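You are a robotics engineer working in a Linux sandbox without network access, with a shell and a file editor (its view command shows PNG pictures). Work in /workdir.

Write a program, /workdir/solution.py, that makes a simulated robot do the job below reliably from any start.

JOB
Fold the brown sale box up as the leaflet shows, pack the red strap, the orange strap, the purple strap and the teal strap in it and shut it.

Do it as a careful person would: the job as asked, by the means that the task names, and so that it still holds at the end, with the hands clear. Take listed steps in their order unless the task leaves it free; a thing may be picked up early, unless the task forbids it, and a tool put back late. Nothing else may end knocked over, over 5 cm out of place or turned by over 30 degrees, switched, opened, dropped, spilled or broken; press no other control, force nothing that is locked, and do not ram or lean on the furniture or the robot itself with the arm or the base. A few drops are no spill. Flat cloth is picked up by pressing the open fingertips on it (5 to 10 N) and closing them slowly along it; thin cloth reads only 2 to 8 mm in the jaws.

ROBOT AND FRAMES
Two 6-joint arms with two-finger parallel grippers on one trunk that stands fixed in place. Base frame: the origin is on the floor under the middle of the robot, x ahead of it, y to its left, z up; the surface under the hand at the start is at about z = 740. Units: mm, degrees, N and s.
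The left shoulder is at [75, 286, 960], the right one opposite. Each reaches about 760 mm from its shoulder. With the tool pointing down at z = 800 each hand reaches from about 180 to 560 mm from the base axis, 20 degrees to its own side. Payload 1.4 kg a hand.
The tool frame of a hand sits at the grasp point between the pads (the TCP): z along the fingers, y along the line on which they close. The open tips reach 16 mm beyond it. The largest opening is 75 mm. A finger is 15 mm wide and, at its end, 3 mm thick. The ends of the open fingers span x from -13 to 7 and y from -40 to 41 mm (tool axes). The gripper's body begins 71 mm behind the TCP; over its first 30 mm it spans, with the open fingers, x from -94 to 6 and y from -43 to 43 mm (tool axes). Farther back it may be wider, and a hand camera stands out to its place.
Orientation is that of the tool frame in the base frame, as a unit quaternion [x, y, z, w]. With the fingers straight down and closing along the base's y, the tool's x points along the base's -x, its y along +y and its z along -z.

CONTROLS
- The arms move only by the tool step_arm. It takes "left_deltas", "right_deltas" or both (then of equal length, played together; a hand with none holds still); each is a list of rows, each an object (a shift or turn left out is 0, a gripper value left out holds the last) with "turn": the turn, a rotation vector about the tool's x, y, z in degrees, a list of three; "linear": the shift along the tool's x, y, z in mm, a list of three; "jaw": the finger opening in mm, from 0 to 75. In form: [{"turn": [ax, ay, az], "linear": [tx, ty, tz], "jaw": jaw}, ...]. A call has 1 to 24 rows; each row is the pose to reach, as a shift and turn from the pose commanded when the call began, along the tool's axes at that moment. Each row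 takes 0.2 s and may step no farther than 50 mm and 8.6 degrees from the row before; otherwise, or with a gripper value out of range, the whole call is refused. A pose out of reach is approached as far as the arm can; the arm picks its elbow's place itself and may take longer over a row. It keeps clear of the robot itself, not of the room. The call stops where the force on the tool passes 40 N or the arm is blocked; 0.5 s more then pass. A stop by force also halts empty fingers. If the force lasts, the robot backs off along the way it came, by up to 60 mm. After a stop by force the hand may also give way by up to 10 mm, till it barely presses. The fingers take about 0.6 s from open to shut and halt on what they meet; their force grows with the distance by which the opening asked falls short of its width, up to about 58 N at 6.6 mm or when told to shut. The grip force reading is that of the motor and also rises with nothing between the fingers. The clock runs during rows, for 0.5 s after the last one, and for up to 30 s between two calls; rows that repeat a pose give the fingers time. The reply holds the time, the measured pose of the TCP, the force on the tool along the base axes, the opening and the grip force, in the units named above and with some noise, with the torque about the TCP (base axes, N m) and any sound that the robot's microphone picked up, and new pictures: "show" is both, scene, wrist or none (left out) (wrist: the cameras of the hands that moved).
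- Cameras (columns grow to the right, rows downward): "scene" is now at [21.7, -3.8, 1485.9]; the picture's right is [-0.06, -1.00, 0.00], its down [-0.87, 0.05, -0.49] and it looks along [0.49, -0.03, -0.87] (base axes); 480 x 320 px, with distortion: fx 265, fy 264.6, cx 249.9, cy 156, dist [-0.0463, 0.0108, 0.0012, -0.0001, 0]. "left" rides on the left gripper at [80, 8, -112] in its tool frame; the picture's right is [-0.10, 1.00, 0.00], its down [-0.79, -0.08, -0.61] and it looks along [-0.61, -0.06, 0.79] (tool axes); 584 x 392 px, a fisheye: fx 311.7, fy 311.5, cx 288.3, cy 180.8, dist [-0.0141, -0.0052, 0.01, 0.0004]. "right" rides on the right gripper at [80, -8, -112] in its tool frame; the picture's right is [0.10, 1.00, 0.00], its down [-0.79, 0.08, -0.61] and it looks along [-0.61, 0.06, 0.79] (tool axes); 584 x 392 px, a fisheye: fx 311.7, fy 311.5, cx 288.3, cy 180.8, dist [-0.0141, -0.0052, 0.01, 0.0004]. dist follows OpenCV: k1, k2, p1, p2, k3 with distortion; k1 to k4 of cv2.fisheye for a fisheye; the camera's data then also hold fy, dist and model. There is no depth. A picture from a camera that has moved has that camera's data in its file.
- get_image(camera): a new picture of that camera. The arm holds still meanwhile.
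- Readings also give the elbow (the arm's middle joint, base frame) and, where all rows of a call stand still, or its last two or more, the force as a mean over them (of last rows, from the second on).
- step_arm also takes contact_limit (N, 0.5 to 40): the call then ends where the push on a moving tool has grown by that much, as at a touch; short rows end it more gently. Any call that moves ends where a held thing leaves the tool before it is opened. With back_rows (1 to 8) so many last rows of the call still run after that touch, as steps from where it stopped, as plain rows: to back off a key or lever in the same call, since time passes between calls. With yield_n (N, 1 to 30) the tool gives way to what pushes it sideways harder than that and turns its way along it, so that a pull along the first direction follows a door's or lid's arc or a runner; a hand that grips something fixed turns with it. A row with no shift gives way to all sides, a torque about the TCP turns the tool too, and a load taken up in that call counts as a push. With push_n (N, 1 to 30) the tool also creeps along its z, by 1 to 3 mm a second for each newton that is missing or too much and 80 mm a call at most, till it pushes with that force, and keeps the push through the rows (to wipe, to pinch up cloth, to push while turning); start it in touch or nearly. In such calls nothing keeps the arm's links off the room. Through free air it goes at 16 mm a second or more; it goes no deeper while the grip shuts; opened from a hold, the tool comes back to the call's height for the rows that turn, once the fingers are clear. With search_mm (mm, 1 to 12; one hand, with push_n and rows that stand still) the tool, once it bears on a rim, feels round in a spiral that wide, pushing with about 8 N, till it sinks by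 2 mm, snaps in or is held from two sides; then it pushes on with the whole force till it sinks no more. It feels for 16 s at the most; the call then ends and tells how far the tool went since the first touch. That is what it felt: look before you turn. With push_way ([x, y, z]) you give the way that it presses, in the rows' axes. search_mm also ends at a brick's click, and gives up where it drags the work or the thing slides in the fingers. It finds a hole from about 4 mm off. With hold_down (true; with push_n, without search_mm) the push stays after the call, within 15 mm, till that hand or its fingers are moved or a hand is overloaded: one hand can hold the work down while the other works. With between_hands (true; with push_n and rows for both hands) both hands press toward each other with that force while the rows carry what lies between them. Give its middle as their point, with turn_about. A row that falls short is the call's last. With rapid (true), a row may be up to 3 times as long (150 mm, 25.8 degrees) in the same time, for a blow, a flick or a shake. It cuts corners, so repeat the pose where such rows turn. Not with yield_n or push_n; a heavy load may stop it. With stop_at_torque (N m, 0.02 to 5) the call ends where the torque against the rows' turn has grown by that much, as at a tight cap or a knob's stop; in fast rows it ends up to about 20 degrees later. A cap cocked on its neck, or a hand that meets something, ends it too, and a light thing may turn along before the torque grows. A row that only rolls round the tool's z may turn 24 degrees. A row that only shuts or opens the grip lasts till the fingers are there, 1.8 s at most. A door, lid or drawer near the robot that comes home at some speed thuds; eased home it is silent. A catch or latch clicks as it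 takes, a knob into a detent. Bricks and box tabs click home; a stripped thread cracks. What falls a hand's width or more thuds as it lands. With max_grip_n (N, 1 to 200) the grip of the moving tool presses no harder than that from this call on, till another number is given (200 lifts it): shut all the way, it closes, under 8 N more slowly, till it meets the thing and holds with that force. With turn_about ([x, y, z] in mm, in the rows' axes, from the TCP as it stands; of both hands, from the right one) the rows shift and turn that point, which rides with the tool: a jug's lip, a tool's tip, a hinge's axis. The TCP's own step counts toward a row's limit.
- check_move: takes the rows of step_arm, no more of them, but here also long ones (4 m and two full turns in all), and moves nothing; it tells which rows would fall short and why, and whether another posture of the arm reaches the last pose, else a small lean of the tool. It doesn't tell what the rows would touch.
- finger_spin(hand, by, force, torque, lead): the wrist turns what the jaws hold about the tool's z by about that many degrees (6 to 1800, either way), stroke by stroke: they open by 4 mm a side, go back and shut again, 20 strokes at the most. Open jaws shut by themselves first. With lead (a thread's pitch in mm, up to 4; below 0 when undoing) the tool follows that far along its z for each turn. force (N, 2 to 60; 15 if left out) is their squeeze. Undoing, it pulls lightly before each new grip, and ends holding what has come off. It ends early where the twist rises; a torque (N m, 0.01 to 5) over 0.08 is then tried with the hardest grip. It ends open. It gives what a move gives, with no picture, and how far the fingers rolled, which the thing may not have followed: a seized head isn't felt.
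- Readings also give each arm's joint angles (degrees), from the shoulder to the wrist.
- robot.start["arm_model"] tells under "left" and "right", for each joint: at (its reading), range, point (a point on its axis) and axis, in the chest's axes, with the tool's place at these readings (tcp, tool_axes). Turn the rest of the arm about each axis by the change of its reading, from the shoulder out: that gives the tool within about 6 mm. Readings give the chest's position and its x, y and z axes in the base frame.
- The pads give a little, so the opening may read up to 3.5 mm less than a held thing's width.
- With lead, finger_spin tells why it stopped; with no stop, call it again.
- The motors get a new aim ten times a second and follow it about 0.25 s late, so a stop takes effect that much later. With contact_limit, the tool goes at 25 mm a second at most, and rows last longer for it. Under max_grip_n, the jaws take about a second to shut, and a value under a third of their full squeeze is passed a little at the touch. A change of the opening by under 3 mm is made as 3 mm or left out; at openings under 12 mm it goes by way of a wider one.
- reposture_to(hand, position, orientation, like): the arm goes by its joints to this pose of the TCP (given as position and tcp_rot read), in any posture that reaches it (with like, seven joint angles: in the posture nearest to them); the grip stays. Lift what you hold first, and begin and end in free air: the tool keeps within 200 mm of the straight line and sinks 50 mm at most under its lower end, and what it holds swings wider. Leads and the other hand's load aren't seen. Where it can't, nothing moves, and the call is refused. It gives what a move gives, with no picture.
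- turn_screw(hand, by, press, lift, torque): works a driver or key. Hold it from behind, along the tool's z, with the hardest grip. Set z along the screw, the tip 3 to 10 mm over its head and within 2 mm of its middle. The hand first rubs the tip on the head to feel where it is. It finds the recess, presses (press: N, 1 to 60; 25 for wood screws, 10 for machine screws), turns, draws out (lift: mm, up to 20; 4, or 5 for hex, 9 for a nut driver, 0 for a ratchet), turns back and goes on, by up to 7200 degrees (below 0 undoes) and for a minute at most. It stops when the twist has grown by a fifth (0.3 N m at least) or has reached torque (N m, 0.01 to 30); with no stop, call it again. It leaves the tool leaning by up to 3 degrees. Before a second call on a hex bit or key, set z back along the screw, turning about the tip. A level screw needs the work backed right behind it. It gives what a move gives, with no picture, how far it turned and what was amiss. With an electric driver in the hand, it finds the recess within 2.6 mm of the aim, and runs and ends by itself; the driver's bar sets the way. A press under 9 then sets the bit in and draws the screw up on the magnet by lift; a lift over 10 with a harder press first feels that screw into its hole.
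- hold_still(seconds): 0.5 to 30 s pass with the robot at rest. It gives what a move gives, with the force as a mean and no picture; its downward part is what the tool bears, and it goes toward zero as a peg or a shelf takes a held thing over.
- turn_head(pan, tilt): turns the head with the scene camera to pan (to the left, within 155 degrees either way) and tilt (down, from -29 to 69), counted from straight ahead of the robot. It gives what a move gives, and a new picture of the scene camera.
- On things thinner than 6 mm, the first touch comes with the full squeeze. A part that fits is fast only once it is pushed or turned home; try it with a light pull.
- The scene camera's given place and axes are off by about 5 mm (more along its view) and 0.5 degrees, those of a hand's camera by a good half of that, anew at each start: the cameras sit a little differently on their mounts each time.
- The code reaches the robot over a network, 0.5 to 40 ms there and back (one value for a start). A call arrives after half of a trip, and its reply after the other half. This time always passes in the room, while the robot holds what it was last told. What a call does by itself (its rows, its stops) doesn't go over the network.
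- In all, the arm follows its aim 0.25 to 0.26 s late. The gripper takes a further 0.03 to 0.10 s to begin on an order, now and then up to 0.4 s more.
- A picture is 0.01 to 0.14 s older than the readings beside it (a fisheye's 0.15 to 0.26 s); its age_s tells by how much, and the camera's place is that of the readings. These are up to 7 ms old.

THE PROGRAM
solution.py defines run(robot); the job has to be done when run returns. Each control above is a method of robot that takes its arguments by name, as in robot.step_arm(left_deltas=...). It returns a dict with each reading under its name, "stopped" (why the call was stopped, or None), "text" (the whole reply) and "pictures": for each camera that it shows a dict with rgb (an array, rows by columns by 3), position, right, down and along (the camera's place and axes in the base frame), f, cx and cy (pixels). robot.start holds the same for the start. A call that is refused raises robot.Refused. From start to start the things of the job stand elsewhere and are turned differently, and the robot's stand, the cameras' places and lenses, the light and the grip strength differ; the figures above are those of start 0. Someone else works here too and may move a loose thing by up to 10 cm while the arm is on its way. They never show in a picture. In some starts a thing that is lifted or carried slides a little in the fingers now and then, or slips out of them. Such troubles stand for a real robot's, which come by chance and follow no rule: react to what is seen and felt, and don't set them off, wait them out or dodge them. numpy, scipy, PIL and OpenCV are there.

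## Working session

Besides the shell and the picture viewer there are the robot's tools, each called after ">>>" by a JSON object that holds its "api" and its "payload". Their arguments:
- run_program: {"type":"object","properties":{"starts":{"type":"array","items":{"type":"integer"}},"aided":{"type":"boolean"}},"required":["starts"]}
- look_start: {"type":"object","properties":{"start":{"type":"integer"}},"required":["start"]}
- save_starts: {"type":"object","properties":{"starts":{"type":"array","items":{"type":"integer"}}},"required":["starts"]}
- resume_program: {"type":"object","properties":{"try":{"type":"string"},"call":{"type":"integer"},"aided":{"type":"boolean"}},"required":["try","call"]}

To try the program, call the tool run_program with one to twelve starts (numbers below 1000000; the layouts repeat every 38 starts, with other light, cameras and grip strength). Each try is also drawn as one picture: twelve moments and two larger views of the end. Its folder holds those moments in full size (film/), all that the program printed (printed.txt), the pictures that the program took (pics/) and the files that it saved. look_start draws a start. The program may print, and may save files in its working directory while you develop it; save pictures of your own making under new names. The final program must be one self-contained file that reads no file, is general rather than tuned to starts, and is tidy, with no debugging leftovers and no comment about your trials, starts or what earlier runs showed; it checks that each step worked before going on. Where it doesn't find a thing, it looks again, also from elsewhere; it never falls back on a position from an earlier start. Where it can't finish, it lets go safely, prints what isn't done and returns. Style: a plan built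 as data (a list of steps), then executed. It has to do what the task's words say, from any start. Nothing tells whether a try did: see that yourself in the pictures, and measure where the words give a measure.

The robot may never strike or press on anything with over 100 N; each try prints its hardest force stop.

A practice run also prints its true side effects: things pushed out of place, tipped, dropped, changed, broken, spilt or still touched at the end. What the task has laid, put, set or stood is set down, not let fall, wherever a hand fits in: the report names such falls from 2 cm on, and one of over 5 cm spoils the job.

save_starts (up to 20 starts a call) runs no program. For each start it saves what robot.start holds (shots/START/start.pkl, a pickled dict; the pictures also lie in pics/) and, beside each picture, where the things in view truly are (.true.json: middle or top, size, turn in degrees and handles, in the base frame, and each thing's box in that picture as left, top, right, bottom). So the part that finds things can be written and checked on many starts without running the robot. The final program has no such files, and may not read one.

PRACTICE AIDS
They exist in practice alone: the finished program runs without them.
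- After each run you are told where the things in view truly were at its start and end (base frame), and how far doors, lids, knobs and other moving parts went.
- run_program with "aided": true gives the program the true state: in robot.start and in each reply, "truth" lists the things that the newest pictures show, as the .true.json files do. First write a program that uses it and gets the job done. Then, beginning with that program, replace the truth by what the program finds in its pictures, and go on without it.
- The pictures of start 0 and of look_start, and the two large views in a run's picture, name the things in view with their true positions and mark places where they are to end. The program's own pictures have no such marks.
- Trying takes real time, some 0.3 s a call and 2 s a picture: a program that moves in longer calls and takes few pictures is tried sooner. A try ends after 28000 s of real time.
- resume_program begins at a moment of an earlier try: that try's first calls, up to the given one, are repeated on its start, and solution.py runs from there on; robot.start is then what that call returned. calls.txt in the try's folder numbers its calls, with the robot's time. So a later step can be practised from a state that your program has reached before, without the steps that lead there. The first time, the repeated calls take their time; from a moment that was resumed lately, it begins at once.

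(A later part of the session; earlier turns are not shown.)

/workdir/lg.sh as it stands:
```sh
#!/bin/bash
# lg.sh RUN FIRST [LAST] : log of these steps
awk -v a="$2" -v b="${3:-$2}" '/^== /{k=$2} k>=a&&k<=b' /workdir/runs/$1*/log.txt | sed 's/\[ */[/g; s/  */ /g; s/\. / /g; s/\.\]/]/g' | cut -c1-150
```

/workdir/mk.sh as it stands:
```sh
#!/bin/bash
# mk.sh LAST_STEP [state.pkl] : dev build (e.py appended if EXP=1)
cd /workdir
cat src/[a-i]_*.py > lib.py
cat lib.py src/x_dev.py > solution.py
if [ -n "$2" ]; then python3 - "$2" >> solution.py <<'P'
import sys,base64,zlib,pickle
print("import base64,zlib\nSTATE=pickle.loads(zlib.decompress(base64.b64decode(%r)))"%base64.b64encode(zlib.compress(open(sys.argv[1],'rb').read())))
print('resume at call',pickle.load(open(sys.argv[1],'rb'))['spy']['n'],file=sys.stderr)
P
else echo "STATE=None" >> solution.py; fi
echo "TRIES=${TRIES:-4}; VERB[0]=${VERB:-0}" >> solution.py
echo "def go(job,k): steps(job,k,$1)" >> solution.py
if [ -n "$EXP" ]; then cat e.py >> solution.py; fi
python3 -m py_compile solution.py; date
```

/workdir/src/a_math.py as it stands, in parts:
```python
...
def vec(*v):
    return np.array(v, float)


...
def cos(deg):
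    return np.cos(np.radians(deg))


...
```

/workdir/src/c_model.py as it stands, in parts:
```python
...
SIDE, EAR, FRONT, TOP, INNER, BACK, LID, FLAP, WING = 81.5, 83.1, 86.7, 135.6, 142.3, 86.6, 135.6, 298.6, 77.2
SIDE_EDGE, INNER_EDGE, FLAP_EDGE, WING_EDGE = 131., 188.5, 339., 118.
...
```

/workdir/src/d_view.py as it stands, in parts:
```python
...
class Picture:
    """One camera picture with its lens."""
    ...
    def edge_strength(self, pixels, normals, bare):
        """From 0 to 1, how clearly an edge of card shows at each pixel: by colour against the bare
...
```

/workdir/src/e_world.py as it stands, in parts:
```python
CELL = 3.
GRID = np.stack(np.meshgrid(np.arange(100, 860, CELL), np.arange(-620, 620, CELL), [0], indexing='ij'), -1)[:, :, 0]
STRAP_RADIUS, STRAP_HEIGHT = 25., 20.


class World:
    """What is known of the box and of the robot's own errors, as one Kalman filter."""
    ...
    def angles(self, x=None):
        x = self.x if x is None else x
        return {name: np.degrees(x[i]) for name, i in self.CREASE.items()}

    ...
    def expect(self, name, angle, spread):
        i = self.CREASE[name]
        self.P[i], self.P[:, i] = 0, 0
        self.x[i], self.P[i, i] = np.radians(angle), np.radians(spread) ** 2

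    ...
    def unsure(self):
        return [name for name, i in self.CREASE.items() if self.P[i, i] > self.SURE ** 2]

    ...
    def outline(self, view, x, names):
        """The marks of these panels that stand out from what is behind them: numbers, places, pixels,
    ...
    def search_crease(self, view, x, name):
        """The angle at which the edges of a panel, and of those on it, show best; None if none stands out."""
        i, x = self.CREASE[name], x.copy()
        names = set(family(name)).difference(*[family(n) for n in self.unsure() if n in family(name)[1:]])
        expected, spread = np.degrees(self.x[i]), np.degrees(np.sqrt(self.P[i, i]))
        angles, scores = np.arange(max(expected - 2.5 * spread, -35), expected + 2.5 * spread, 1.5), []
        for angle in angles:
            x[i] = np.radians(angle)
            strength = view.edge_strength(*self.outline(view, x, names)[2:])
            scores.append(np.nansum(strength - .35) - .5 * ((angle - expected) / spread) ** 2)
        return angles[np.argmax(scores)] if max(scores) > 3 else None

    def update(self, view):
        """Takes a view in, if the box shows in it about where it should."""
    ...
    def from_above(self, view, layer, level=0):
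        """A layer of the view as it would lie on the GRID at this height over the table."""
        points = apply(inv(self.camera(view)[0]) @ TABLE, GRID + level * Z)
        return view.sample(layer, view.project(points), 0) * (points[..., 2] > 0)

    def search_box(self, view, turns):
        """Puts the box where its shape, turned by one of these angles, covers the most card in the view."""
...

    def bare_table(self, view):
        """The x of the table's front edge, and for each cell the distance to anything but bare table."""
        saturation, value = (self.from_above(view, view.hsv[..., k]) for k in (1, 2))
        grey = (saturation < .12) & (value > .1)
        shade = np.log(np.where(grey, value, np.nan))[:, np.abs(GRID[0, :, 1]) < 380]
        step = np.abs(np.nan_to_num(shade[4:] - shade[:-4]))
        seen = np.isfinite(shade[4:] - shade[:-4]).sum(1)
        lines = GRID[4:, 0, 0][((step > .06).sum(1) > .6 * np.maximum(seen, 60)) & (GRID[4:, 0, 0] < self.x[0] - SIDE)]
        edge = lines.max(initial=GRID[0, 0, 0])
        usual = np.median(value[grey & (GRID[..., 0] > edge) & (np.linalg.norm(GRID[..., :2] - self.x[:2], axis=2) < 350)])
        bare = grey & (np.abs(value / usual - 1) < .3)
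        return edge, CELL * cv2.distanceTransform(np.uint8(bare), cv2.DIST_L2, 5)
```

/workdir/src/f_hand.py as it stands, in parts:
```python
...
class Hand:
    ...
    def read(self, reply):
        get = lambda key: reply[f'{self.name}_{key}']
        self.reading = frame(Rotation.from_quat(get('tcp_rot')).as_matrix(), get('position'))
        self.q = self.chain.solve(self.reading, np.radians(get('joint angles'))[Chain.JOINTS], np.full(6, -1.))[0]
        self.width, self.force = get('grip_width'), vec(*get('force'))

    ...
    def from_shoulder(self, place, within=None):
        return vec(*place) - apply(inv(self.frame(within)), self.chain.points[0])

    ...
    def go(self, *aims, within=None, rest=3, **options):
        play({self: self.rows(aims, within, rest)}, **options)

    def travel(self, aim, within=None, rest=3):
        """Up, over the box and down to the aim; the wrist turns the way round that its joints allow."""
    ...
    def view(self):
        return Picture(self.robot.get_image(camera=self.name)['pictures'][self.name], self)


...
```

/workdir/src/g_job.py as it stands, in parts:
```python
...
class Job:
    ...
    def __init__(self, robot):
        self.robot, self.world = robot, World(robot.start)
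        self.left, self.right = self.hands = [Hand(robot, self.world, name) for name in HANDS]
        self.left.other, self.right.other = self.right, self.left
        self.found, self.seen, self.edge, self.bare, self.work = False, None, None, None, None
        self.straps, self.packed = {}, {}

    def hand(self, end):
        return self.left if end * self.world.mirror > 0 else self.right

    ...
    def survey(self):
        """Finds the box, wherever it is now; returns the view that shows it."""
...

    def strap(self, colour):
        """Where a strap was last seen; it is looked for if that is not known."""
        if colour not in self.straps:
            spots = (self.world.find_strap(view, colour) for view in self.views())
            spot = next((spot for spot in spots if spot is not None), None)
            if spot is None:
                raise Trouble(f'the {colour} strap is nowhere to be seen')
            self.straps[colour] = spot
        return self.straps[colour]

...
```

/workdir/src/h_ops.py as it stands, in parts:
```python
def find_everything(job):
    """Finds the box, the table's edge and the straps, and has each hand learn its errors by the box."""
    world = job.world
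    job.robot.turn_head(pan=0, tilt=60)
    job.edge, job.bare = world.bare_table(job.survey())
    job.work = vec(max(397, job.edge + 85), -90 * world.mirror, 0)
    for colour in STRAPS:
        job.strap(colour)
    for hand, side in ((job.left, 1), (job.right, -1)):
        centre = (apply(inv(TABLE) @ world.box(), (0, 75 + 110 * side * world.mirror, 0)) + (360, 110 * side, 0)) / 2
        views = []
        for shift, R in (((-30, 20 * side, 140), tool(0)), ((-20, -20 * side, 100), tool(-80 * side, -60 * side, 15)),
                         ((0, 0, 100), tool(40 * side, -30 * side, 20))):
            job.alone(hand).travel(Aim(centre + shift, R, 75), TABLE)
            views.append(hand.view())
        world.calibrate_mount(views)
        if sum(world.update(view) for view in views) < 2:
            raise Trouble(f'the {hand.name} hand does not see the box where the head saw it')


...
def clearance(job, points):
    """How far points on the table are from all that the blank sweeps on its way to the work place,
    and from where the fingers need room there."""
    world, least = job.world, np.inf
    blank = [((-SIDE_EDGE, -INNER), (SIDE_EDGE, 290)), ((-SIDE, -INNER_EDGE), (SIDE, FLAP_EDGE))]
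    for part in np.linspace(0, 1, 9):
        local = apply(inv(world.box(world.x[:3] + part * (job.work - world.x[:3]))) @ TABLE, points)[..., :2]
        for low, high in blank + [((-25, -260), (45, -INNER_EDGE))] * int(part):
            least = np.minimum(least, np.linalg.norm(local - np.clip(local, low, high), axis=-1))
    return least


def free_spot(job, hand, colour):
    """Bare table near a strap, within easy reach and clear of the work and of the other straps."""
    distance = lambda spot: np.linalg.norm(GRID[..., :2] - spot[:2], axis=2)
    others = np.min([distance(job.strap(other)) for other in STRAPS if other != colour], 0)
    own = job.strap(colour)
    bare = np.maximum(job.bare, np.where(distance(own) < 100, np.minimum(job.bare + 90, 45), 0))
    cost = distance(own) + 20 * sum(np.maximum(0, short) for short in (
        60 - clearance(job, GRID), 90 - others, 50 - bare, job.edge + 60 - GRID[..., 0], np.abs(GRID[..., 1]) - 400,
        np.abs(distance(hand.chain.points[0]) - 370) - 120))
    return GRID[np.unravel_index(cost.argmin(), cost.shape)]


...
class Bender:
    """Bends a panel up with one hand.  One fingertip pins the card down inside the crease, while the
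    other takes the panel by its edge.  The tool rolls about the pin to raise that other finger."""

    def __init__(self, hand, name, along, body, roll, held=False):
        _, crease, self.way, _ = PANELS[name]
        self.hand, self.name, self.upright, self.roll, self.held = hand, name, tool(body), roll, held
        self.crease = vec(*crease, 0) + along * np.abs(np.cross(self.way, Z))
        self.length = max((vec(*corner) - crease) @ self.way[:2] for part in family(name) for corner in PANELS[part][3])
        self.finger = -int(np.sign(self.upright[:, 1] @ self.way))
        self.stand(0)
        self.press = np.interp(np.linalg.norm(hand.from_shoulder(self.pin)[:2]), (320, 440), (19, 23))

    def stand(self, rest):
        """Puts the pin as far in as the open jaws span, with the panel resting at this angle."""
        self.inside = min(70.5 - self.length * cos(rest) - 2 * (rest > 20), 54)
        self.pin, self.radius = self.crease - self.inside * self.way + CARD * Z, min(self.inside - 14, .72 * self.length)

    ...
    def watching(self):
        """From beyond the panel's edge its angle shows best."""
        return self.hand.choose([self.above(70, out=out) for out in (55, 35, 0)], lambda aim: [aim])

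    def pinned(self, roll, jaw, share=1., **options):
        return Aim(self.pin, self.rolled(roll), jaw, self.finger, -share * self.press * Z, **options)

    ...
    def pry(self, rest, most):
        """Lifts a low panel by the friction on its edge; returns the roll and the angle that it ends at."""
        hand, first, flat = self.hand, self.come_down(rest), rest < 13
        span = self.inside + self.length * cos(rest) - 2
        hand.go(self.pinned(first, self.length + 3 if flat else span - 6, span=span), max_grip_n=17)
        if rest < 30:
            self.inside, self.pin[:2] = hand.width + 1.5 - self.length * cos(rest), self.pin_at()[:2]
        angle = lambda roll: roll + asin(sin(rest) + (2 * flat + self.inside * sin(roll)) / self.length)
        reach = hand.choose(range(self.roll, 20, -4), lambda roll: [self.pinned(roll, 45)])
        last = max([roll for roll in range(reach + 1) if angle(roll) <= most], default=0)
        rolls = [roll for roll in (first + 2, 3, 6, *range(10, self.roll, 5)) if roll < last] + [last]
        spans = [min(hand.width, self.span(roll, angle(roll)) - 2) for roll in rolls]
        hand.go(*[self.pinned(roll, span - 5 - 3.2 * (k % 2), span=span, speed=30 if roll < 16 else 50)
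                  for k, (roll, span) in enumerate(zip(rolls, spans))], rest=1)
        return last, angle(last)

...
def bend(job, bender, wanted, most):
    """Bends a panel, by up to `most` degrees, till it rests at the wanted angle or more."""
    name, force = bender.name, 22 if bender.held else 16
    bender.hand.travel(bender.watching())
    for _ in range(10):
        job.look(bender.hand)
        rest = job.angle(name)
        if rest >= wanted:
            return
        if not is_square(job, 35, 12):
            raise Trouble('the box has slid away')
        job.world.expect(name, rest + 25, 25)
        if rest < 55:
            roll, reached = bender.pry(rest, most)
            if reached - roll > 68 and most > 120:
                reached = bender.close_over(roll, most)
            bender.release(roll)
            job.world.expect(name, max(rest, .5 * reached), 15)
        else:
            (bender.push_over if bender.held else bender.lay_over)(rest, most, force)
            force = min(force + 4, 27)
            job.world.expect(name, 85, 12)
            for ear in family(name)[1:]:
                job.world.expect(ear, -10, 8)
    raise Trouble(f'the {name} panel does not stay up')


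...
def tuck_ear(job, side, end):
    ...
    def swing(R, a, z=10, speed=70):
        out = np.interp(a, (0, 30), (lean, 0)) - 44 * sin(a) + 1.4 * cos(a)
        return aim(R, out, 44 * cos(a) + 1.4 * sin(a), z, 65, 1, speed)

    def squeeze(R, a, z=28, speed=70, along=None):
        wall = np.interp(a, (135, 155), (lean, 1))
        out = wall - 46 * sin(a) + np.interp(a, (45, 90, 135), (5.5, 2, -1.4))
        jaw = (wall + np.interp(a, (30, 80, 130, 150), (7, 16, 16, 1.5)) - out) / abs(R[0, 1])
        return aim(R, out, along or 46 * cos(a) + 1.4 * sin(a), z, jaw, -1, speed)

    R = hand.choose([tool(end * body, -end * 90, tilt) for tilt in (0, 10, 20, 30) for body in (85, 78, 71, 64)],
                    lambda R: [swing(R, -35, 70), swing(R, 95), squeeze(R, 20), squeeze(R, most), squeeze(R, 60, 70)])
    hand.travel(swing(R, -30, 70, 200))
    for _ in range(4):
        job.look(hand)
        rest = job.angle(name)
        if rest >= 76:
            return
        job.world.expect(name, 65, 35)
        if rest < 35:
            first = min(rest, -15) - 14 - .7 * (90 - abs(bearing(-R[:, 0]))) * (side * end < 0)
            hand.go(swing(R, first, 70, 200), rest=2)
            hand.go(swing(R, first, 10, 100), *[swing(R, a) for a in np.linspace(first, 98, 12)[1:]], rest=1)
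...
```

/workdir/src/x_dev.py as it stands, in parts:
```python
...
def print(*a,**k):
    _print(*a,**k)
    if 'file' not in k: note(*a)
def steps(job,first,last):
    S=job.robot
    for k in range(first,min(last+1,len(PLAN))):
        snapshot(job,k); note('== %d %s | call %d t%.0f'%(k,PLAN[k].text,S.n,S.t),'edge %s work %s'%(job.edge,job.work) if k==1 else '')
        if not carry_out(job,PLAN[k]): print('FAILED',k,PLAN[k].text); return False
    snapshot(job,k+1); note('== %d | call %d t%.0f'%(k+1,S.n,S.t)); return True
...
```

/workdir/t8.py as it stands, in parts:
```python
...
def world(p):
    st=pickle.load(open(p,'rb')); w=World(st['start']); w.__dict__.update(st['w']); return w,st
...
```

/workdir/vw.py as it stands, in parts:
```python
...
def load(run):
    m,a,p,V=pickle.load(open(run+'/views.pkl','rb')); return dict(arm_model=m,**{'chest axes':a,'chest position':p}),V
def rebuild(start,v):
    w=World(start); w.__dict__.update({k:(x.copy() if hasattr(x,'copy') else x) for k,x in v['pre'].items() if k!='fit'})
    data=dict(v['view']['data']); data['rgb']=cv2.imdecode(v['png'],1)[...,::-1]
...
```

```bash
cd /workdir; cat > t6.py <<'P'
from vw import *
ims=[]
for r in ('106_start0','106_start9','106_start10','106_start23'):
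    st,V=load('runs/'+r); w,v=rebuild(st,V[0])
    w.update(v)
    im=np.stack([w.from_above(v,v.rgb[...,k]) for k in range(3)],-1)[::-1,::-1]
    ims.append(im[...,::-1])
cv2.imwrite('tmp.png',cv2.resize(np.vstack([np.hstack(ims[:2]),np.hstack(ims[2:])]),None,fx=1.6,fy=1.6))
P
python3 t6.py
```

```text
[ WARN:0@1.398] global loadsave.cpp:1063 imwrite_ Unsupported depth image for selected encoder is fallbacked to CV_8U.
```

View /workdir/tmp.png

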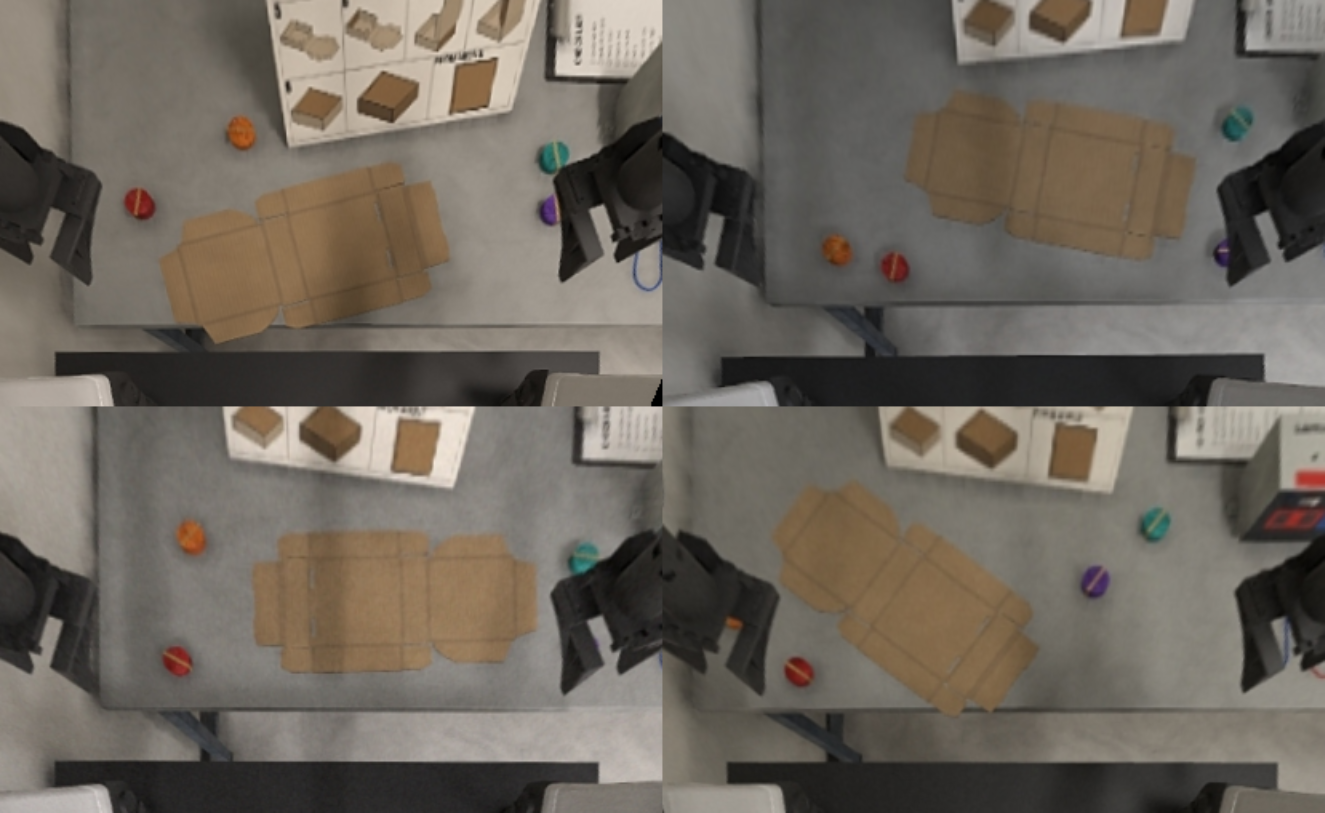

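```bash
cd /workdir; cp -r src src_bak10; python3 - <<'P'
import re
def sub(f,a,b):
    s=open(f).read(); assert s.count(a)==1,(f,a,s.count(a)); open(f,'w').write(s.replace(a,b))
s=open('src/e_world.py').read()
i=s.index('    def bare_table')
s=s[:i]+'''    def bare_table(self, view):
        """The x of the table's front edge, the y of its left end (a wall stands there), and for each
        cell the distance to anything but bare table."""
        saturation, value = (self.from_above(view, view.hsv[..., k]) for k in (1, 2))
        grey, xs, ys = (saturation < .12) & (value > .1), GRID[:, 0, 0], GRID[0, :, 1]
        shade = np.log(np.where(grey, value, np.nan))

        def straight_edges(shade, least):
            step = np.abs(shade[4:] - shade[:-4])
            return (np.nan_to_num(step) > least).sum(1) > .6 * np.maximum(np.isfinite(step).sum(1), 60)

        edge = xs[4:][straight_edges(shade[:, np.abs(ys) < 380], .06) & (xs[4:] < self.x[0] - SIDE)].max(initial=xs[0])
        ends = ys[4:][straight_edges(shade[xs > 560].T, .05) & (ys[4:] > NARROW - 30)]
        near = np.linalg.norm(GRID[..., :2] - self.x[:2], axis=2) < 350
        bare = grey & (np.abs(value / np.median(value[grey & near & (xs[:, None] > edge)]) - 1) < .3)
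        return edge, max(min(ends, default=0), NARROW), CELL * cv2.distanceTransform(np.uint8(bare), cv2.DIST_L2, 5)
'''
s=s.replace("STRAP_RADIUS, STRAP_HEIGHT = 25., 20.\n","STRAP_RADIUS, STRAP_HEIGHT = 25., 20.\nNARROW = 425.  # The least room to the left in which the arms can work.\n")
open('src/e_world.py','w').write(s)
P
cat > t6.py <<'P'
from vw import *
for r in ('106_start0','106_start9','106_start10','106_start23'):
    st,V=load('runs/'+r); w,v=rebuild(st,V[0])
    w.update(v); print(r,w.bare_table(v)[:2])
for s in range(38):
    st=pickle.load(open(f'shots/{s}/start.pkl','rb')); w=World(st); v=Picture(st['pictures']['scene'])
    w.search_box(v,np.arange(0,360,4)); w.update(v); print(s,w.mirror,*w.bare_table(v)[:2],end=' | ')
P
python3 t6.py
```

```text
106_start0 (np.float64(265.0), np.float64(481.0))
106_start9 (np.float64(307.0), np.float64(430.0))
106_start10 (np.float64(307.0), 425.0)
106_start23 (np.float64(307.0), np.float64(559.0))
0 1 265.0 425.0 | 1 1 313.0 425.0 | 2 1 313.0 425.0 | 3 1 211.0 425.0 | 4 1 223.0 425.0 | 5 1 223.0 425.0 | 6 1 247.0 425.0 | 7 1 310.0 425.0 | 8 1 211.0 425.0 | 9 1 307.0 451.0 | 10 -1 307.0 425.0 | 11 1 349.0 425.0 | 12 1 352.0 425.0 | 13 1 217.0 425.0 | 14 1 307.0 425.0 | 15 1 268.0 425.0 | 16 1 316.0 425.0 | 17 -1 322.0 425.0 | 18 1 256.0 425.0 | 19 1 220.0 425.0 | 20 1 313.0 425.0 | 21 1 307.0 425.0 | 22 1 313.0 425.0 | 23 1 307.0 439.0 | 24 1 370.0 425.0 | 25 1 313.0 425.0 | 26 1 307.0 425.0 | 27 1 316.0 425.0 | 28 1 214.0 425.0 | 29 1 217.0 439.0 | 30 1 319.0 425.0 | 31 1 313.0 425.0 | 32 1 268.0 425.0 | 33 1 256.0 425.0 | 34 1 265.0 425.0 | 35 1 205.0 425.0 | 36 1 313.0 425.0 | 37 1 259.0 425.0 | 
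```

```bash
cd /workdir; ./lg.sh 106_start10 8 9; python3 vw.py runs/106_start10 51,52 t
```

```text
== 8 turn the far front ear in | call 327 t717 
 v50 r 0.80 box [413.9 88.1 0.4] err [-4.1 -6.9 -1.6] 
 335 r d[-2.9 1.5 -3.9] F[3 -2 17] w74 g0 
 v51 l 0.75 box [410.7 87.4 1.1] err [-7.3 -7.6 -0.9] 
 339 l d[-0 -3 1] F[-2 -2 0] w66 g0 T 13 S+ 87 FE+ 92
 340 l d[0.6 -1.7 1.1] F[-5 1 0] w66 g0 FE+ 45
 341 l d[-0.9 -3 -1.2] F[-4 -2 0] w15 g0 S+ 89 FE+ 163
 342 l d[0.1 -1.2 -2 ] F[0 -0 -2] w51 g0 S+ 85 FE+ 87
 v52 l 0.68/0.71 box [412.7 89.5 1.9] err [-5.3 -5.5 -0.1] S+ 88(85) FE+ ?(87) 
 v53 l 0.72/0.72 box [412.8 89.4 1.9] err [-5.2 -5.6 -0.1] FE+ ?(87) 
Trouble in "turn the far front ear in": the front ear+ panel does not show
 v54 s 0.98/0.97 box [411.1 86.9 1 ] err [-6.9 -8.1 -1 ] FE+ 73(87) 
 v55 r 0.92 box [411 88.5 0.7] err [-7 -6.5 -1.3] | off: FE+ 74(87)
 354 r d[-4.2 1.5 -3.6] F[-1 1 18] w74 g0 
 v56 l 0.70 box [410.4 86.7 1.1] err [-7.6 -8.3 -0.9] | off: FE+ 74(87)
 358 l d[-1 -3.1 -1.7] F[-1 -2 -1] w15 g1 S+ 90 FE+ 163
 359 l d[0.2 -1.6 -0 ] F[1 0 -2] w52 g0 S+ 85 FE+ 92
 v57 l 0.74/0.74 box [412 89.2 1.7] err [-6 -5.8 -0.3] S+ 88(85) FE+ ?(92) 
 v58 l 0.73/0.73 box [412.2 89.1 1.7] err [-5.8 -5.9 -0.3] FE+ ?(92) 
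Trouble in "turn the far front ear in": the front ear+ panel does not show
 v59 s 0.98/0.98 box [410.9 86.9 1 ] err [-7.1 -8.1 -1 ] FE+ 81(92) 
 v60 r 0.90 box [410.1 88.5 0.9] err [-7.9 -6.5 -1.1] | off: FE+ 82(92)
 370 r d[-5.6 3.6 -3.7] F[-2 2 17] w74 g0 
 v61 l 0.72 box [410 86.7 1.1] err [-8 -8.3 -0.9] | off: FE+ 82(92)
== 9 turn the near front ear in | call 372 t825 
 v62 l 0.71 box [409.6 85.8 0.9] err [-8.4 -9.2 -1.1] | off: FE+ 82(92)
 376 l d[-4.3 -3.3 -0.7] F[-3 -2 1] w67 g0 FE- 93 S- 88 FE+ 100
 377 l d[-0.6 -0 0.1] F[3 1 -1] w67 g0 FE- 46 FE+ 92
 378 l d[-2 -1.9 -2.2] F[1 -0 -1] w15 g1 FE- 166 S- 91
 379 l d[0.3 -0.6 1.4] F[-0 1 -2] w52 g0 FE- 89 S- 86
 v63 l 0.78/0.77 box [409 87.3 0.8] err [-9 -7.7 -1.2] S- 86(86) FE- 93(89) | off: FE+ 82(92)
```

View /workdir/v/o.png

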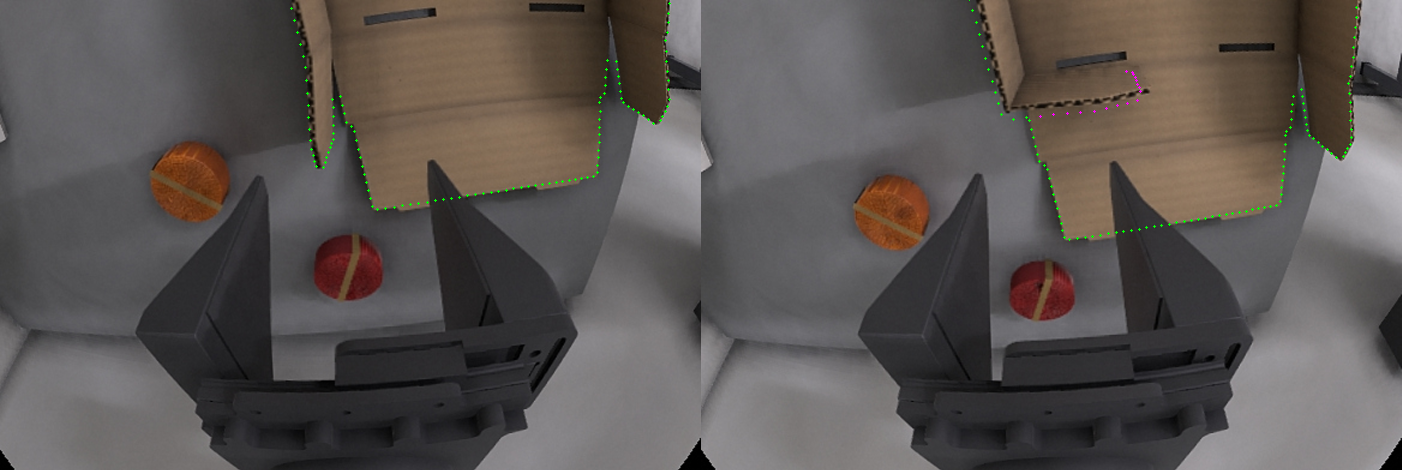

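```bash
cd /workdir; python3 - <<'P'
def sub(f,a,b):
    s=open(f).read(); assert s.count(a)==1,(f,a,s.count(a)); open(f,'w').write(s.replace(a,b))
f='src/e_world.py'
sub(f,'''        """The angle at which the edges of a panel, and of those on it, show best; None if none stands out."""''',
'''        """The angle at which the edges of a panel, and of those on it, show best, if need be a few pixels
        beside their place; None if none stands out."""''')
sub(f,'''            strength = view.edge_strength(*self.outline(view, x, names)[2:])
            scores.append(np.nansum(strength - .35) - .5 * ((angle - expected) / spread) ** 2)
        return angles[np.argmax(scores)] if max(scores) > 3 else None
''','''            pixels, normals, bare = self.outline(view, x, names)[2:]
            scores.append([np.nansum(view.edge_strength(pixels + shift * normals, normals, bare) - .35)
                           - .5 * ((angle - expected) / spread) ** 2 - .1 * abs(shift) for shift in (0, -2, 2, -4, 4, -6, 6)])
        scores = np.array(scores)
        return next((angles[best.argmax()] for best in (scores[:, 0], scores.max(1)) if best.max() > 3), None)
''')
f='src/h_ops.py'
sub(f,'''    job.edge, job.bare = world.bare_table(job.survey())
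    job.work = vec(max(397, job.edge + 85), -90 * world.mirror, 0)
''','''    job.edge, job.end, job.bare = world.bare_table(job.survey())
    job.work = vec(max(397, job.edge + 85), min(-90 * world.mirror, job.end - 475 - 75 * world.mirror), 0)
''')
sub(f,'''    for part in np.linspace(0, 1, 9):
        local''','''    fingers = [((-25, -260), (45, 0)), ((-25, 0), (25, FLAP_EDGE + 30)), ((-150, 200), (150, 250)), ((-155, -55), (155, -5))]
    for part in np.linspace(0, 1, 9):
        local''')
sub(f,"blank + [((-25, -260), (45, -INNER_EDGE))] * int(part)","blank + fingers * int(part)")
sub(f,"job.edge + 60 - GRID[..., 0], np.abs(GRID[..., 1]) - 400,\n        np.abs","job.edge + 60 - GRID[..., 0],\n        np.abs(GRID[..., 1]) - 400, GRID[..., 1] + 85 - job.end, np.abs")
sub(f,'''        self.stand(0)
        self.press = np.interp(np.linalg.norm(hand.from_shoulder(self.pin)[:2]), (320, 440), (19, 23))
''','''        self.stand(0)
''')
sub(f,'''to raise that other finger."""

''','''to raise that other finger."""
    PRESS, GRIP = 27, 12

''')
sub(f,"-share * self.press * Z","-share * self.PRESS * Z")
sub(f,'''        span = self.inside + self.length * cos(rest) - 2
        hand.go(self.pinned(first, self.length + 3 if flat else span - 6, span=span), max_grip_n=17)
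''','''        span = self.inside + self.length * cos(rest) - 2
        hand.go(self.pinned(first, self.length + 3 if flat else span - 8, span=span), max_grip_n=self.GRIP)
''')
sub(f,'''        hand.go(*[self.pinned(roll, span - 5 - 3.2 * (k % 2), span=span, speed=30 if roll < 16 else 50)
                  for k, (roll, span) in enumerate(zip(rolls, spans))], rest=1)
''','''        hand.go(*[self.pinned(roll, spans[-1] - 8, span=span, speed=30 if roll < 16 else 50)
                  for roll, span in zip(rolls, spans)], rest=1)
''')
sub(f,'''    bender.hand.travel(bender.watching())
    for _ in range(10):
''','''    bender.hand.travel(bender.watching())
    job.doubt(name)
    for _ in range(12):
''')
sub(f,'''    hand.travel(swing(R, -30, 70, 200))
''','''    hand.travel(swing(R, -30, 70, 200))
    job.doubt(name)
''')
f='src/g_job.py'
sub(f,"self.found, self.seen, self.edge, self.bare, self.work = False, None, None, None, None","self.found, self.seen, self.edge, self.end, self.bare, self.work = False, None, None, None, None, None")
sub(f,'''    def strap(self, colour):''','''    def doubt(self, name):
        """Has the next picture measure a crease anew, if that has been bent before."""
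        angle = self.world.angles()[name]
        if angle > 12:
            self.world.expect(name, angle, 20)

    def strap(self, colour):''')
sub('src/x_dev.py',"'edge %s work %s'%(job.edge,job.work)","'edge %s end %s work %s'%(job.edge,job.end,job.work)")
P
cat > t7.py <<'P'
from vw import *
import sys
for r in sys.argv[1:]:
    st,V=load('runs/'+r); out=[]
    for k,v in enumerate(V):
        w,P=rebuild(st,v); uns=w.unsure()
        if not any('ear' in n for n in uns): continue
        w.update(P); a=w.angles()
        out+=['v%d %s %s(%.0f)'%(k,n,'?' if n in w.unsure() else '%.0f'%a[n],v['ang'].get(n,-99)) for n in uns if n in w.unsure() or abs(a[n]-v['ang'].get(n,0))>5 or k in(52,53,57,58)]
    print(r,' | '.join(out))
P
python3 t7.py 106_start10 106_start0 106_start9 106_start23
```

```text
106_start10 v32 front ear- ?(-7) | v33 front ear- -3(-13) | v34 front ear- ?(-18) | v49 side- 81(87) | v52 side+ 88(85) | v52 front ear+ 86(87) | v53 front ear+ 85(87) | v54 front ear+ 73(87) | v57 side+ 88(85) | v57 front ear+ 98(92) | v58 front ear+ 90(92) | v59 front ear+ 83(92)
106_start0 v26 front ear- ?(-8) | v27 front ear- ?(-13) | v28 front ear- ?(-17) | v40 front ear+ 94(87)
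106_start9 v27 front ear- ?(-8) | v28 front ear- ?(-13) | v29 front ear- ?(-17) | v42 front ear+ 93(87)
106_start23 v28 front ear- ?(-8) | v29 front ear- ?(-13) | v40 front ear+ 93(87)
```

```bash
cd /workdir; ./mk.sh 21
```

```text
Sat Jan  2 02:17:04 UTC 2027
```

>>> {"api": "run_program", "payload": {"starts": [9,10,23,24], "aided": true}}

```text
start 9: the program ran to its end; ended at 986 s after 471 calls; force stops 0; side effects: sale box is still touched; picture: runs/108_start9/film.png
truly, at the start (base frame, mm): brown sale box middle [515.0, -182.0, 741.0], turned -11.0 degrees; red strap middle [350.0, 180.0, 750.0], turned 168.0 degrees; brown sale box inside top [515.0, -181.0, 743.0], turned -11.0 degrees; orange strap middle [381.0, 287.0, 750.0], turned 139.0 degrees; purple strap middle [374.0, -441.0, 750.0], turned 92.0 degrees; teal strap middle [610.0, -456.0, 750.0], turned -132.0 degrees; brown sale box left back ear middle [431.0, -54.0, 741.0], turned to 0.0 degrees (shut 90.0, open 0.0); brown sale box left lid wing middle [462.0, 52.0, 741.0], turned to 0.0 degrees (shut 90.0, open 0.0); brown sale box left side middle [410.0, -162.0, 741.0], turned to 0.0 degrees (shut 90.0, open 0.0); brown sale box lid middle [556.0, 31.0, 741.0], turned to 0.0 degrees (shut 90.0, open 0.0); brown sale box back wall middle [536.0, -73.0, 741.0], turned to -0.0 degrees (shut 90.0, open 0.0); blue cable middle [419.0, -655.0, 743.0]; brown sale box lid flap middle [575.0, 131.0, 741.0], turned to 0.0 degrees (shut 90.0, open 0.0); brown sale box left front ear middle [390.0, -273.0, 741.0], turned to -0.0 degrees (shut 90.0, open 0.0); red cable middle [417.0, -744.0, 743.0]; brown sale box inner wall middle [484.0, -346.0, 741.0], turned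 to 0.0 degrees (shut 90.0, open 0.0)
truly, at the end (base frame, mm): brown sale box middle [408.0, -112.0, 741.0], turned -1.0 degrees; red strap middle [470.0, 289.0, 750.0], turned -169.0 degrees; brown sale box inside top [408.0, -111.0, 743.0], turned -1.0 degrees; orange strap middle [381.0, 287.0, 750.0], turned 139.0 degrees; purple strap middle [431.0, -389.0, 750.0], turned 106.0 degrees; teal strap middle [519.0, -488.0, 750.0], turned -132.0 degrees; brown sale box inner wall middle [406.0, -207.0, 796.0], turned to 72.9 degrees (shut 90.0, open 0.0); brown sale box wall top middle [406.0, -229.0, 784.0], turned to 33.8 degrees (shut 90.0, open 0.0); brown sale box left back ear middle [357.0, -30.0, 765.0], turned to 94.4 degrees (shut 90.0, open 0.0); brown sale box front wall middle [406.0, -214.0, 761.0], turned to 52.3 degrees (shut 90.0, open 0.0); brown sale box right back ear middle [466.0, -32.0, 767.0], turned to 94.1 degrees (shut 90.0, open 0.0); brown sale box back wall middle [411.0, -1.0, 742.0], turned to 0.0 degrees (shut 90.0, open 0.0); brown sale box left front ear middle [355.0, -195.0, 765.0], turned to 89.0 degrees (shut 90.0, open 0.0); brown sale box right front ear middle [460.0, -198.0, 768.0], turned to 87.3 degrees (shut 90.0, open 0.0); brown sale box left side middle [327.0, -110.0, 766.0], turned to 91.3 degrees (shut 90.0, open 0.0); brown sale box right side middle [491.0, -114.0, 766.0], turned to 87.0 degrees (shut 90.0, open 0.0)
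truly, parts that move: brown sale box left back ear turns from 90 (shut) to 0 (open) degrees: 0 at the start, -46.9 to 172 on the way, 94.4 at the end; brown sale box left lid wing turns from 90 (shut) to 0 (open) degrees: 0 at the start, 0 to 0.1 on the way, 0.1 at the end; brown sale box left side turns from 90 (shut) to 0 (open) degrees: 0 at the start, 0 to 154.3 on the way, 91.3 at the end; brown sale box lid turns from 90 (shut) to 0 (open) degrees: 0 at the start, 0 to 0.7 on the way, -0 at the end; brown sale box back wall turns from 90 (shut) to 0 (open) degrees: -0 at the start, -0 to 1.1 on the way, 0 at the end; brown sale box lid flap turns from 90 (shut) to 0 (open) degrees: 0 at the start, 0 to 0 on the way, 0 at the end; brown sale box left front ear turns from 90 (shut) to 0 (open) degrees: -0 at the start, -46.5 to 166.9 on the way, 89 at the end; brown sale box inner wall turns from 90 (shut) to 0 (open) degrees: 0 at the start, 0 to 132.6 on the way, 72.9 at the end
Trouble in "move the straps out of the way": the teal strap is not in the fingers
Trouble in "roll the front wall over the ears and lock it": the tabs of the inner wall did not click home
Trouble in "roll the front wall over the ears and lock it": the tabs of the inner wall did not click home
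Trouble in "roll the front wall over the ears and lock it": the tabs of the inner wall did not click home
Trouble in "roll the front wall over the ears and lock it": the tabs of the inner wall did not click home
FAILED 12 roll the front wall over the ears and lock it

start 10: the program ran to its end; ended at 842 s after 388 calls; force stops 0; side effects: sale box is still touched; picture: runs/108_start10/film.png
truly, at the start (base frame, mm): brown sale box middle [486.0, -52.0, 741.0], turned -178.0 degrees; red strap middle [370.0, 278.0, 750.0], turned -118.0 degrees; brown sale box inside top [486.0, -54.0, 743.0], turned -178.0 degrees; orange strap middle [595.0, 251.0, 750.0], turned 139.0 degrees; purple strap middle [395.0, -474.0, 750.0], turned 54.0 degrees; teal strap middle [559.0, -474.0, 750.0], turned -100.0 degrees; brown sale box right lid wing middle [396.0, -275.0, 741.0], turned to 0.0 degrees (shut 90.0, open 0.0); brown sale box right back ear middle [383.0, -165.0, 741.0], turned to 0.0 degrees (shut 90.0, open 0.0); brown sale box right front ear middle [377.0, 58.0, 741.0], turned to -0.0 degrees (shut 90.0, open 0.0); brown sale box right side middle [380.0, -55.0, 741.0], turned to 0.0 degrees (shut 90.0, open 0.0); brown sale box lid middle [492.0, -269.0, 741.0], turned to 0.0 degrees (shut 90.0, open 0.0); brown sale box back wall middle [489.0, -163.0, 741.0], turned to -0.0 degrees (shut 90.0, open 0.0); brown sale box front wall middle [483.0, 59.0, 741.0], turned to -0.0 degrees (shut 90.0, open 0.0); brown sale box wall top middle [482.0, 87.0, 741.0], turned to -0.0 degrees (shut 90.0, open 0.0); brown sale box lid flap middle [495.0, -370.0, 741.0], turned to 0.0 degrees (shut 90.0, open 0.0); brown sale box inner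 wall middle [481.0, 115.0, 741.0], turned to 0.0 degrees (shut 90.0, open 0.0)
truly, at the end (base frame, mm): brown sale box middle [403.0, 36.0, 741.0], turned -180.0 degrees; red strap middle [478.0, 347.0, 750.0], turned -109.0 degrees; brown sale box inside top [403.0, 34.0, 743.0], turned -180.0 degrees; orange strap middle [595.0, 251.0, 750.0], turned 139.0 degrees; brown sale box wall top middle [403.0, 119.0, 791.0], turned to 79.0 degrees (shut 90.0, open 0.0); brown sale box inner wall middle [403.0, 115.0, 768.0], turned to 100.0 degrees (shut 90.0, open 0.0); brown sale box front wall middle [403.0, 123.0, 766.0], turned to 89.5 degrees (shut 90.0, open 0.0); brown sale box right back ear middle [349.0, -46.0, 766.0], turned to 93.5 degrees (shut 90.0, open 0.0); brown sale box left back ear middle [458.0, -48.0, 767.0], turned to 87.7 degrees (shut 90.0, open 0.0); brown sale box back wall middle [403.0, -76.0, 741.0], turned to 0.0 degrees (shut 90.0, open 0.0); brown sale box right side middle [321.0, 36.0, 766.0], turned to 89.4 degrees (shut 90.0, open 0.0); brown sale box left side middle [485.0, 36.0, 766.0], turned to 88.8 degrees (shut 90.0, open 0.0); brown sale box lid middle [404.0, -182.0, 741.0], turned to -0.0 degrees (shut 90.0, open 0.0); brown sale box right lid wing middle [308.0, -185.0, 742.0], turned to 0.1 degrees (shut 90.0, open 0.0); brown sale box left lid wing middle [500.0, -185.0, 742.0], turned to 0.1 degrees (shut 90.0, open 0.0); brown sale box lid flap middle [404.0, -283.0, 742.0], turned to 0.0 degrees (shut 90.0, open 0.0)
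truly, parts that move: brown sale box right lid wing turns from 90 (shut) to 0 (open) degrees: 0 at the start, 0 to 0.1 on the way, 0.1 at the end; brown sale box right back ear turns from 90 (shut) to 0 (open) degrees: 0 at the start, -39.3 to 172 on the way, 93.5 at the end; brown sale box right front ear turns from 90 (shut) to 0 (open) degrees: -0 at the start, -39 to 171.4 on the way, 89.6 at the end; brown sale box right side turns from 90 (shut) to 0 (open) degrees: 0 at the start, 0 to 152.2 on the way, 89.4 at the end; brown sale box lid turns from 90 (shut) to 0 (open) degrees: 0 at the start, 0 to 0.1 on the way, -0 at the end; brown sale box back wall turns from 90 (shut) to 0 (open) degrees: -0 at the start, -0.2 to -0 on the way, 0 at the end; brown sale box front wall turns from 90 (shut) to 0 (open) degrees: -0 at the start, -0.1 to 90.6 on the way, 89.5 at the end; brown sale box wall top turns from 90 (shut) to 0 (open) degrees: -0 at the start, -0 to 92.9 on the way, 79 at the end
Trouble in "roll the front wall over the ears and lock it": the tabs of the inner wall did not click home
Trouble in "roll the front wall over the ears and lock it": the tabs of the inner wall did not click home
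Trouble in "roll the front wall over the ears and lock it": the tabs of the inner wall did not click home
Trouble in "roll the front wall over the ears and lock it": the tabs of the inner wall did not click home
FAILED 12 roll the front wall over the ears and lock it

start 23: the program ran to its end; ended at 853 s after 418 calls; force stops 0; side effects: sale box is still touched; picture: runs/108_start23/film.png
truly, at the start (base frame, mm): brown sale box middle [454.0, 123.0, 741.0], turned -37.0 degrees; red strap middle [352.0, 371.0, 750.0], turned 55.0 degrees; brown sale box inside top [455.0, 124.0, 743.0], turned -37.0 degrees; orange strap middle [461.0, 497.0, 750.0], turned -4.0 degrees; purple strap middle [516.0, -174.0, 750.0], turned 142.0 degrees; teal strap middle [620.0, -283.0, 750.0], turned -39.0 degrees; brown sale box left back ear middle [436.0, 275.0, 741.0], turned to 0.0 degrees (shut 90.0, open 0.0); brown sale box left side middle [369.0, 187.0, 741.0], turned to 0.0 degrees (shut 90.0, open 0.0); blue cable middle [420.0, -505.0, 743.0]; brown sale box left lid wing middle [509.0, 357.0, 741.0], turned to 0.0 degrees (shut 90.0, open 0.0); brown sale box back wall middle [521.0, 212.0, 741.0], turned to -0.0 degrees (shut 90.0, open 0.0); brown sale box left front ear middle [302.0, 96.0, 741.0], turned to -0.0 degrees (shut 90.0, open 0.0); red cable middle [417.0, -594.0, 743.0]; brown sale box lid middle [584.0, 297.0, 741.0], turned to 0.0 degrees (shut 90.0, open 0.0); blue plug middle [515.0, -482.0, 747.0], turned -90.0 degrees; blue plug middle [521.0, -527.0, 747.0], turned -90.0 degrees
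truly, at the end (base frame, mm): brown sale box middle [397.0, -100.0, 741.0], turned -3.0 degrees; brown sale box inside top [397.0, -98.0, 743.0], turned -3.0 degrees; orange strap middle [461.0, 497.0, 750.0], turned -4.0 degrees; purple strap middle [534.0, -300.0, 750.0], turned 126.0 degrees; teal strap middle [532.0, -392.0, 750.0], turned -51.0 degrees; brown sale box inner wall middle [392.0, -194.0, 796.0], turned to 72.1 degrees (shut 90.0, open 0.0); brown sale box wall top middle [391.0, -217.0, 784.0], turned to 34.2 degrees (shut 90.0, open 0.0); brown sale box left back ear middle [346.0, -16.0, 767.0], turned to 93.3 degrees (shut 90.0, open 0.0); brown sale box front wall middle [392.0, -202.0, 761.0], turned to 52.3 degrees (shut 90.0, open 0.0); brown sale box right back ear middle [456.0, -18.0, 767.0], turned to 87.2 degrees (shut 90.0, open 0.0); brown sale box back wall middle [403.0, 11.0, 742.0], turned to 0.0 degrees (shut 90.0, open 0.0); brown sale box left front ear middle [340.0, -181.0, 767.0], turned to 89.4 degrees (shut 90.0, open 0.0); brown sale box left side middle [315.0, -96.0, 766.0], turned to 88.1 degrees (shut 90.0, open 0.0); brown sale box right front ear middle [446.0, -187.0, 767.0], turned to 87.0 degrees (shut 90.0, open 0.0); brown sale box right side middle [480.0, -104.0, 766.0], turned to 87.6 degrees (shut 90.0, open 0.0); brown sale box lid middle [408.0, 117.0, 742.0], turned to -0.0 degrees (shut 90.0, open 0.0)
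truly, parts that move: brown sale box left back ear turns from 90 (shut) to 0 (open) degrees: 0 at the start, -33.1 to 172 on the way, 93.3 at the end; brown sale box left side turns from 90 (shut) to 0 (open) degrees: 0 at the start, 0 to 150.5 on the way, 88.1 at the end; brown sale box left lid wing turns from 90 (shut) to 0 (open) degrees: 0 at the start, 0 to 0.1 on the way, 0.1 at the end; brown sale box back wall turns from 90 (shut) to 0 (open) degrees: -0 at the start, -0.5 to 0.7 on the way, 0 at the end; brown sale box left front ear turns from 90 (shut) to 0 (open) degrees: -0 at the start, -32.8 to 164.8 on the way, 89.4 at the end; brown sale box lid turns from 90 (shut) to 0 (open) degrees: 0 at the start, 0 to 0.6 on the way, -0 at the end; brown sale box front wall turns from 90 (shut) to 0 (open) degrees: -0 at the start, -0.1 to 90.6 on the way, 52.3 at the end; brown sale box right back ear turns from 90 (shut) to 0 (open) degrees: 0 at the start, -30.5 to 161.8 on the way, 87.2 at the end
Trouble in "roll the front wall over the ears and lock it": the tabs of the inner wall did not click home
Trouble in "roll the front wall over the ears and lock it": the inner wall does not go down
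Trouble in "roll the front wall over the ears and lock it": the tabs of the inner wall did not click home
Trouble in "roll the front wall over the ears and lock it": the tabs of the inner wall did not click home
FAILED 12 roll the front wall over the ears and lock it

start 24: the program ran to its end; ended at 53 s after 33 calls; force stops 0; side effects: none; picture: runs/108_start24/film.png
truly, at the start (base frame, mm): brown sale box middle [487.0, 45.0, 741.0], turned -11.0 degrees; red strap middle [723.0, 442.0, 750.0], turned -10.0 degrees; brown sale box inside top [487.0, 47.0, 743.0], turned -11.0 degrees; orange strap middle [560.0, 458.0, 750.0], turned 11.0 degrees; purple strap middle [464.0, -203.0, 750.0], turned 115.0 degrees; teal strap middle [616.0, -372.0, 750.0], turned 121.0 degrees; brown sale box left back ear middle [403.0, 173.0, 741.0], turned to 0.0 degrees (shut 90.0, open 0.0); brown sale box left side middle [382.0, 65.0, 741.0], turned to 0.0 degrees (shut 90.0, open 0.0); brown sale box left lid wing middle [433.0, 280.0, 741.0], turned to 0.0 degrees (shut 90.0, open 0.0); brown sale box back wall middle [507.0, 155.0, 741.0], turned to -0.0 degrees (shut 90.0, open 0.0); brown sale box left front ear middle [362.0, -46.0, 741.0], turned to -0.0 degrees (shut 90.0, open 0.0); brown sale box lid middle [527.0, 259.0, 741.0], turned to 0.0 degrees (shut 90.0, open 0.0); brown sale box inner wall middle [456.0, -119.0, 741.0], turned to 0.0 degrees (shut 90.0, open 0.0); brown sale box wall top middle [461.0, -92.0, 741.0], turned to -0.0 degrees (shut 90.0, open 0.0); brown sale box front wall middle [466.0, -64.0, 741.0], turned to -0.0 degrees (shut 90.0, open 0.0); brown sale box right back ear middle [611.0, 135.0,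 741.0], turned to 0.0 degrees (shut 90.0, open 0.0)
truly, at the end (base frame, mm): brown sale box middle [487.0, 45.0, 741.0], turned -11.0 degrees; red strap middle [723.0, 442.0, 750.0], turned -10.0 degrees; brown sale box inside top [487.0, 47.0, 743.0], turned -11.0 degrees; orange strap middle [560.0, 458.0, 750.0], turned 11.0 degrees; purple strap middle [464.0, -203.0, 750.0], turned 115.0 degrees; teal strap middle [616.0, -372.0, 750.0], turned 121.0 degrees; brown sale box left lid wing middle [433.0, 280.0, 741.0], turned to 0.0 degrees (shut 90.0, open 0.0); brown sale box left back ear middle [403.0, 173.0, 741.0], turned to 0.0 degrees (shut 90.0, open 0.0); brown sale box inner wall middle [456.0, -119.0, 741.0], turned to 0.0 degrees (shut 90.0, open 0.0); brown sale box left front ear middle [362.0, -46.0, 741.0], turned to -0.0 degrees (shut 90.0, open 0.0); blue cable middle [469.0, -555.0, 743.0]; brown sale box wall top middle [461.0, -92.0, 741.0], turned to -0.0 degrees (shut 90.0, open 0.0); brown sale box lid middle [527.0, 259.0, 741.0], turned to 0.0 degrees (shut 90.0, open 0.0); brown sale box left side middle [382.0, 65.0, 741.0], turned to 0.0 degrees (shut 90.0, open 0.0); brown sale box lid flap middle [545.0, 358.0, 741.0], turned to 0.0 degrees (shut 90.0, open 0.0); brown sale box front wall middle [466.0, -64.0, 741.0], turned to -0.0 degrees (shut 90.0, open 0.0)
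truly, parts that move: brown sale box left back ear turns from 90 (shut) to 0 (open) degrees: 0 at the start, 0 to 0 on the way, 0 at the end; brown sale box left side turns from 90 (shut) to 0 (open) degrees: 0 at the start, 0 to 0 on the way, 0 at the end; brown sale box left lid wing turns from 90 (shut) to 0 (open) degrees: 0 at the start, 0 to 0 on the way, 0 at the end; brown sale box back wall turns from 90 (shut) to 0 (open) degrees: -0 at the start, -0 to -0 on the way, -0 at the end; brown sale box left front ear turns from 90 (shut) to 0 (open) degrees: -0 at the start, -0 to -0 on the way, -0 at the end; brown sale box lid turns from 90 (shut) to 0 (open) degrees: 0 at the start, 0 to 0 on the way, 0 at the end; brown sale box inner wall turns from 90 (shut) to 0 (open) degrees: 0 at the start, 0 to 0 on the way, 0 at the end; brown sale box wall top turns from 90 (shut) to 0 (open) degrees: -0 at the start, -0 to -0 on the way, -0 at the end
Trouble in "move the straps out of the way": the left hand does not reach that far
Trouble in "move the straps out of the way": the left hand does not reach that far
Trouble in "move the straps out of the way": the left hand does not reach that far
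Trouble in "move the straps out of the way": the left hand does not reach that far
FAILED 1 move the straps out of the way
```

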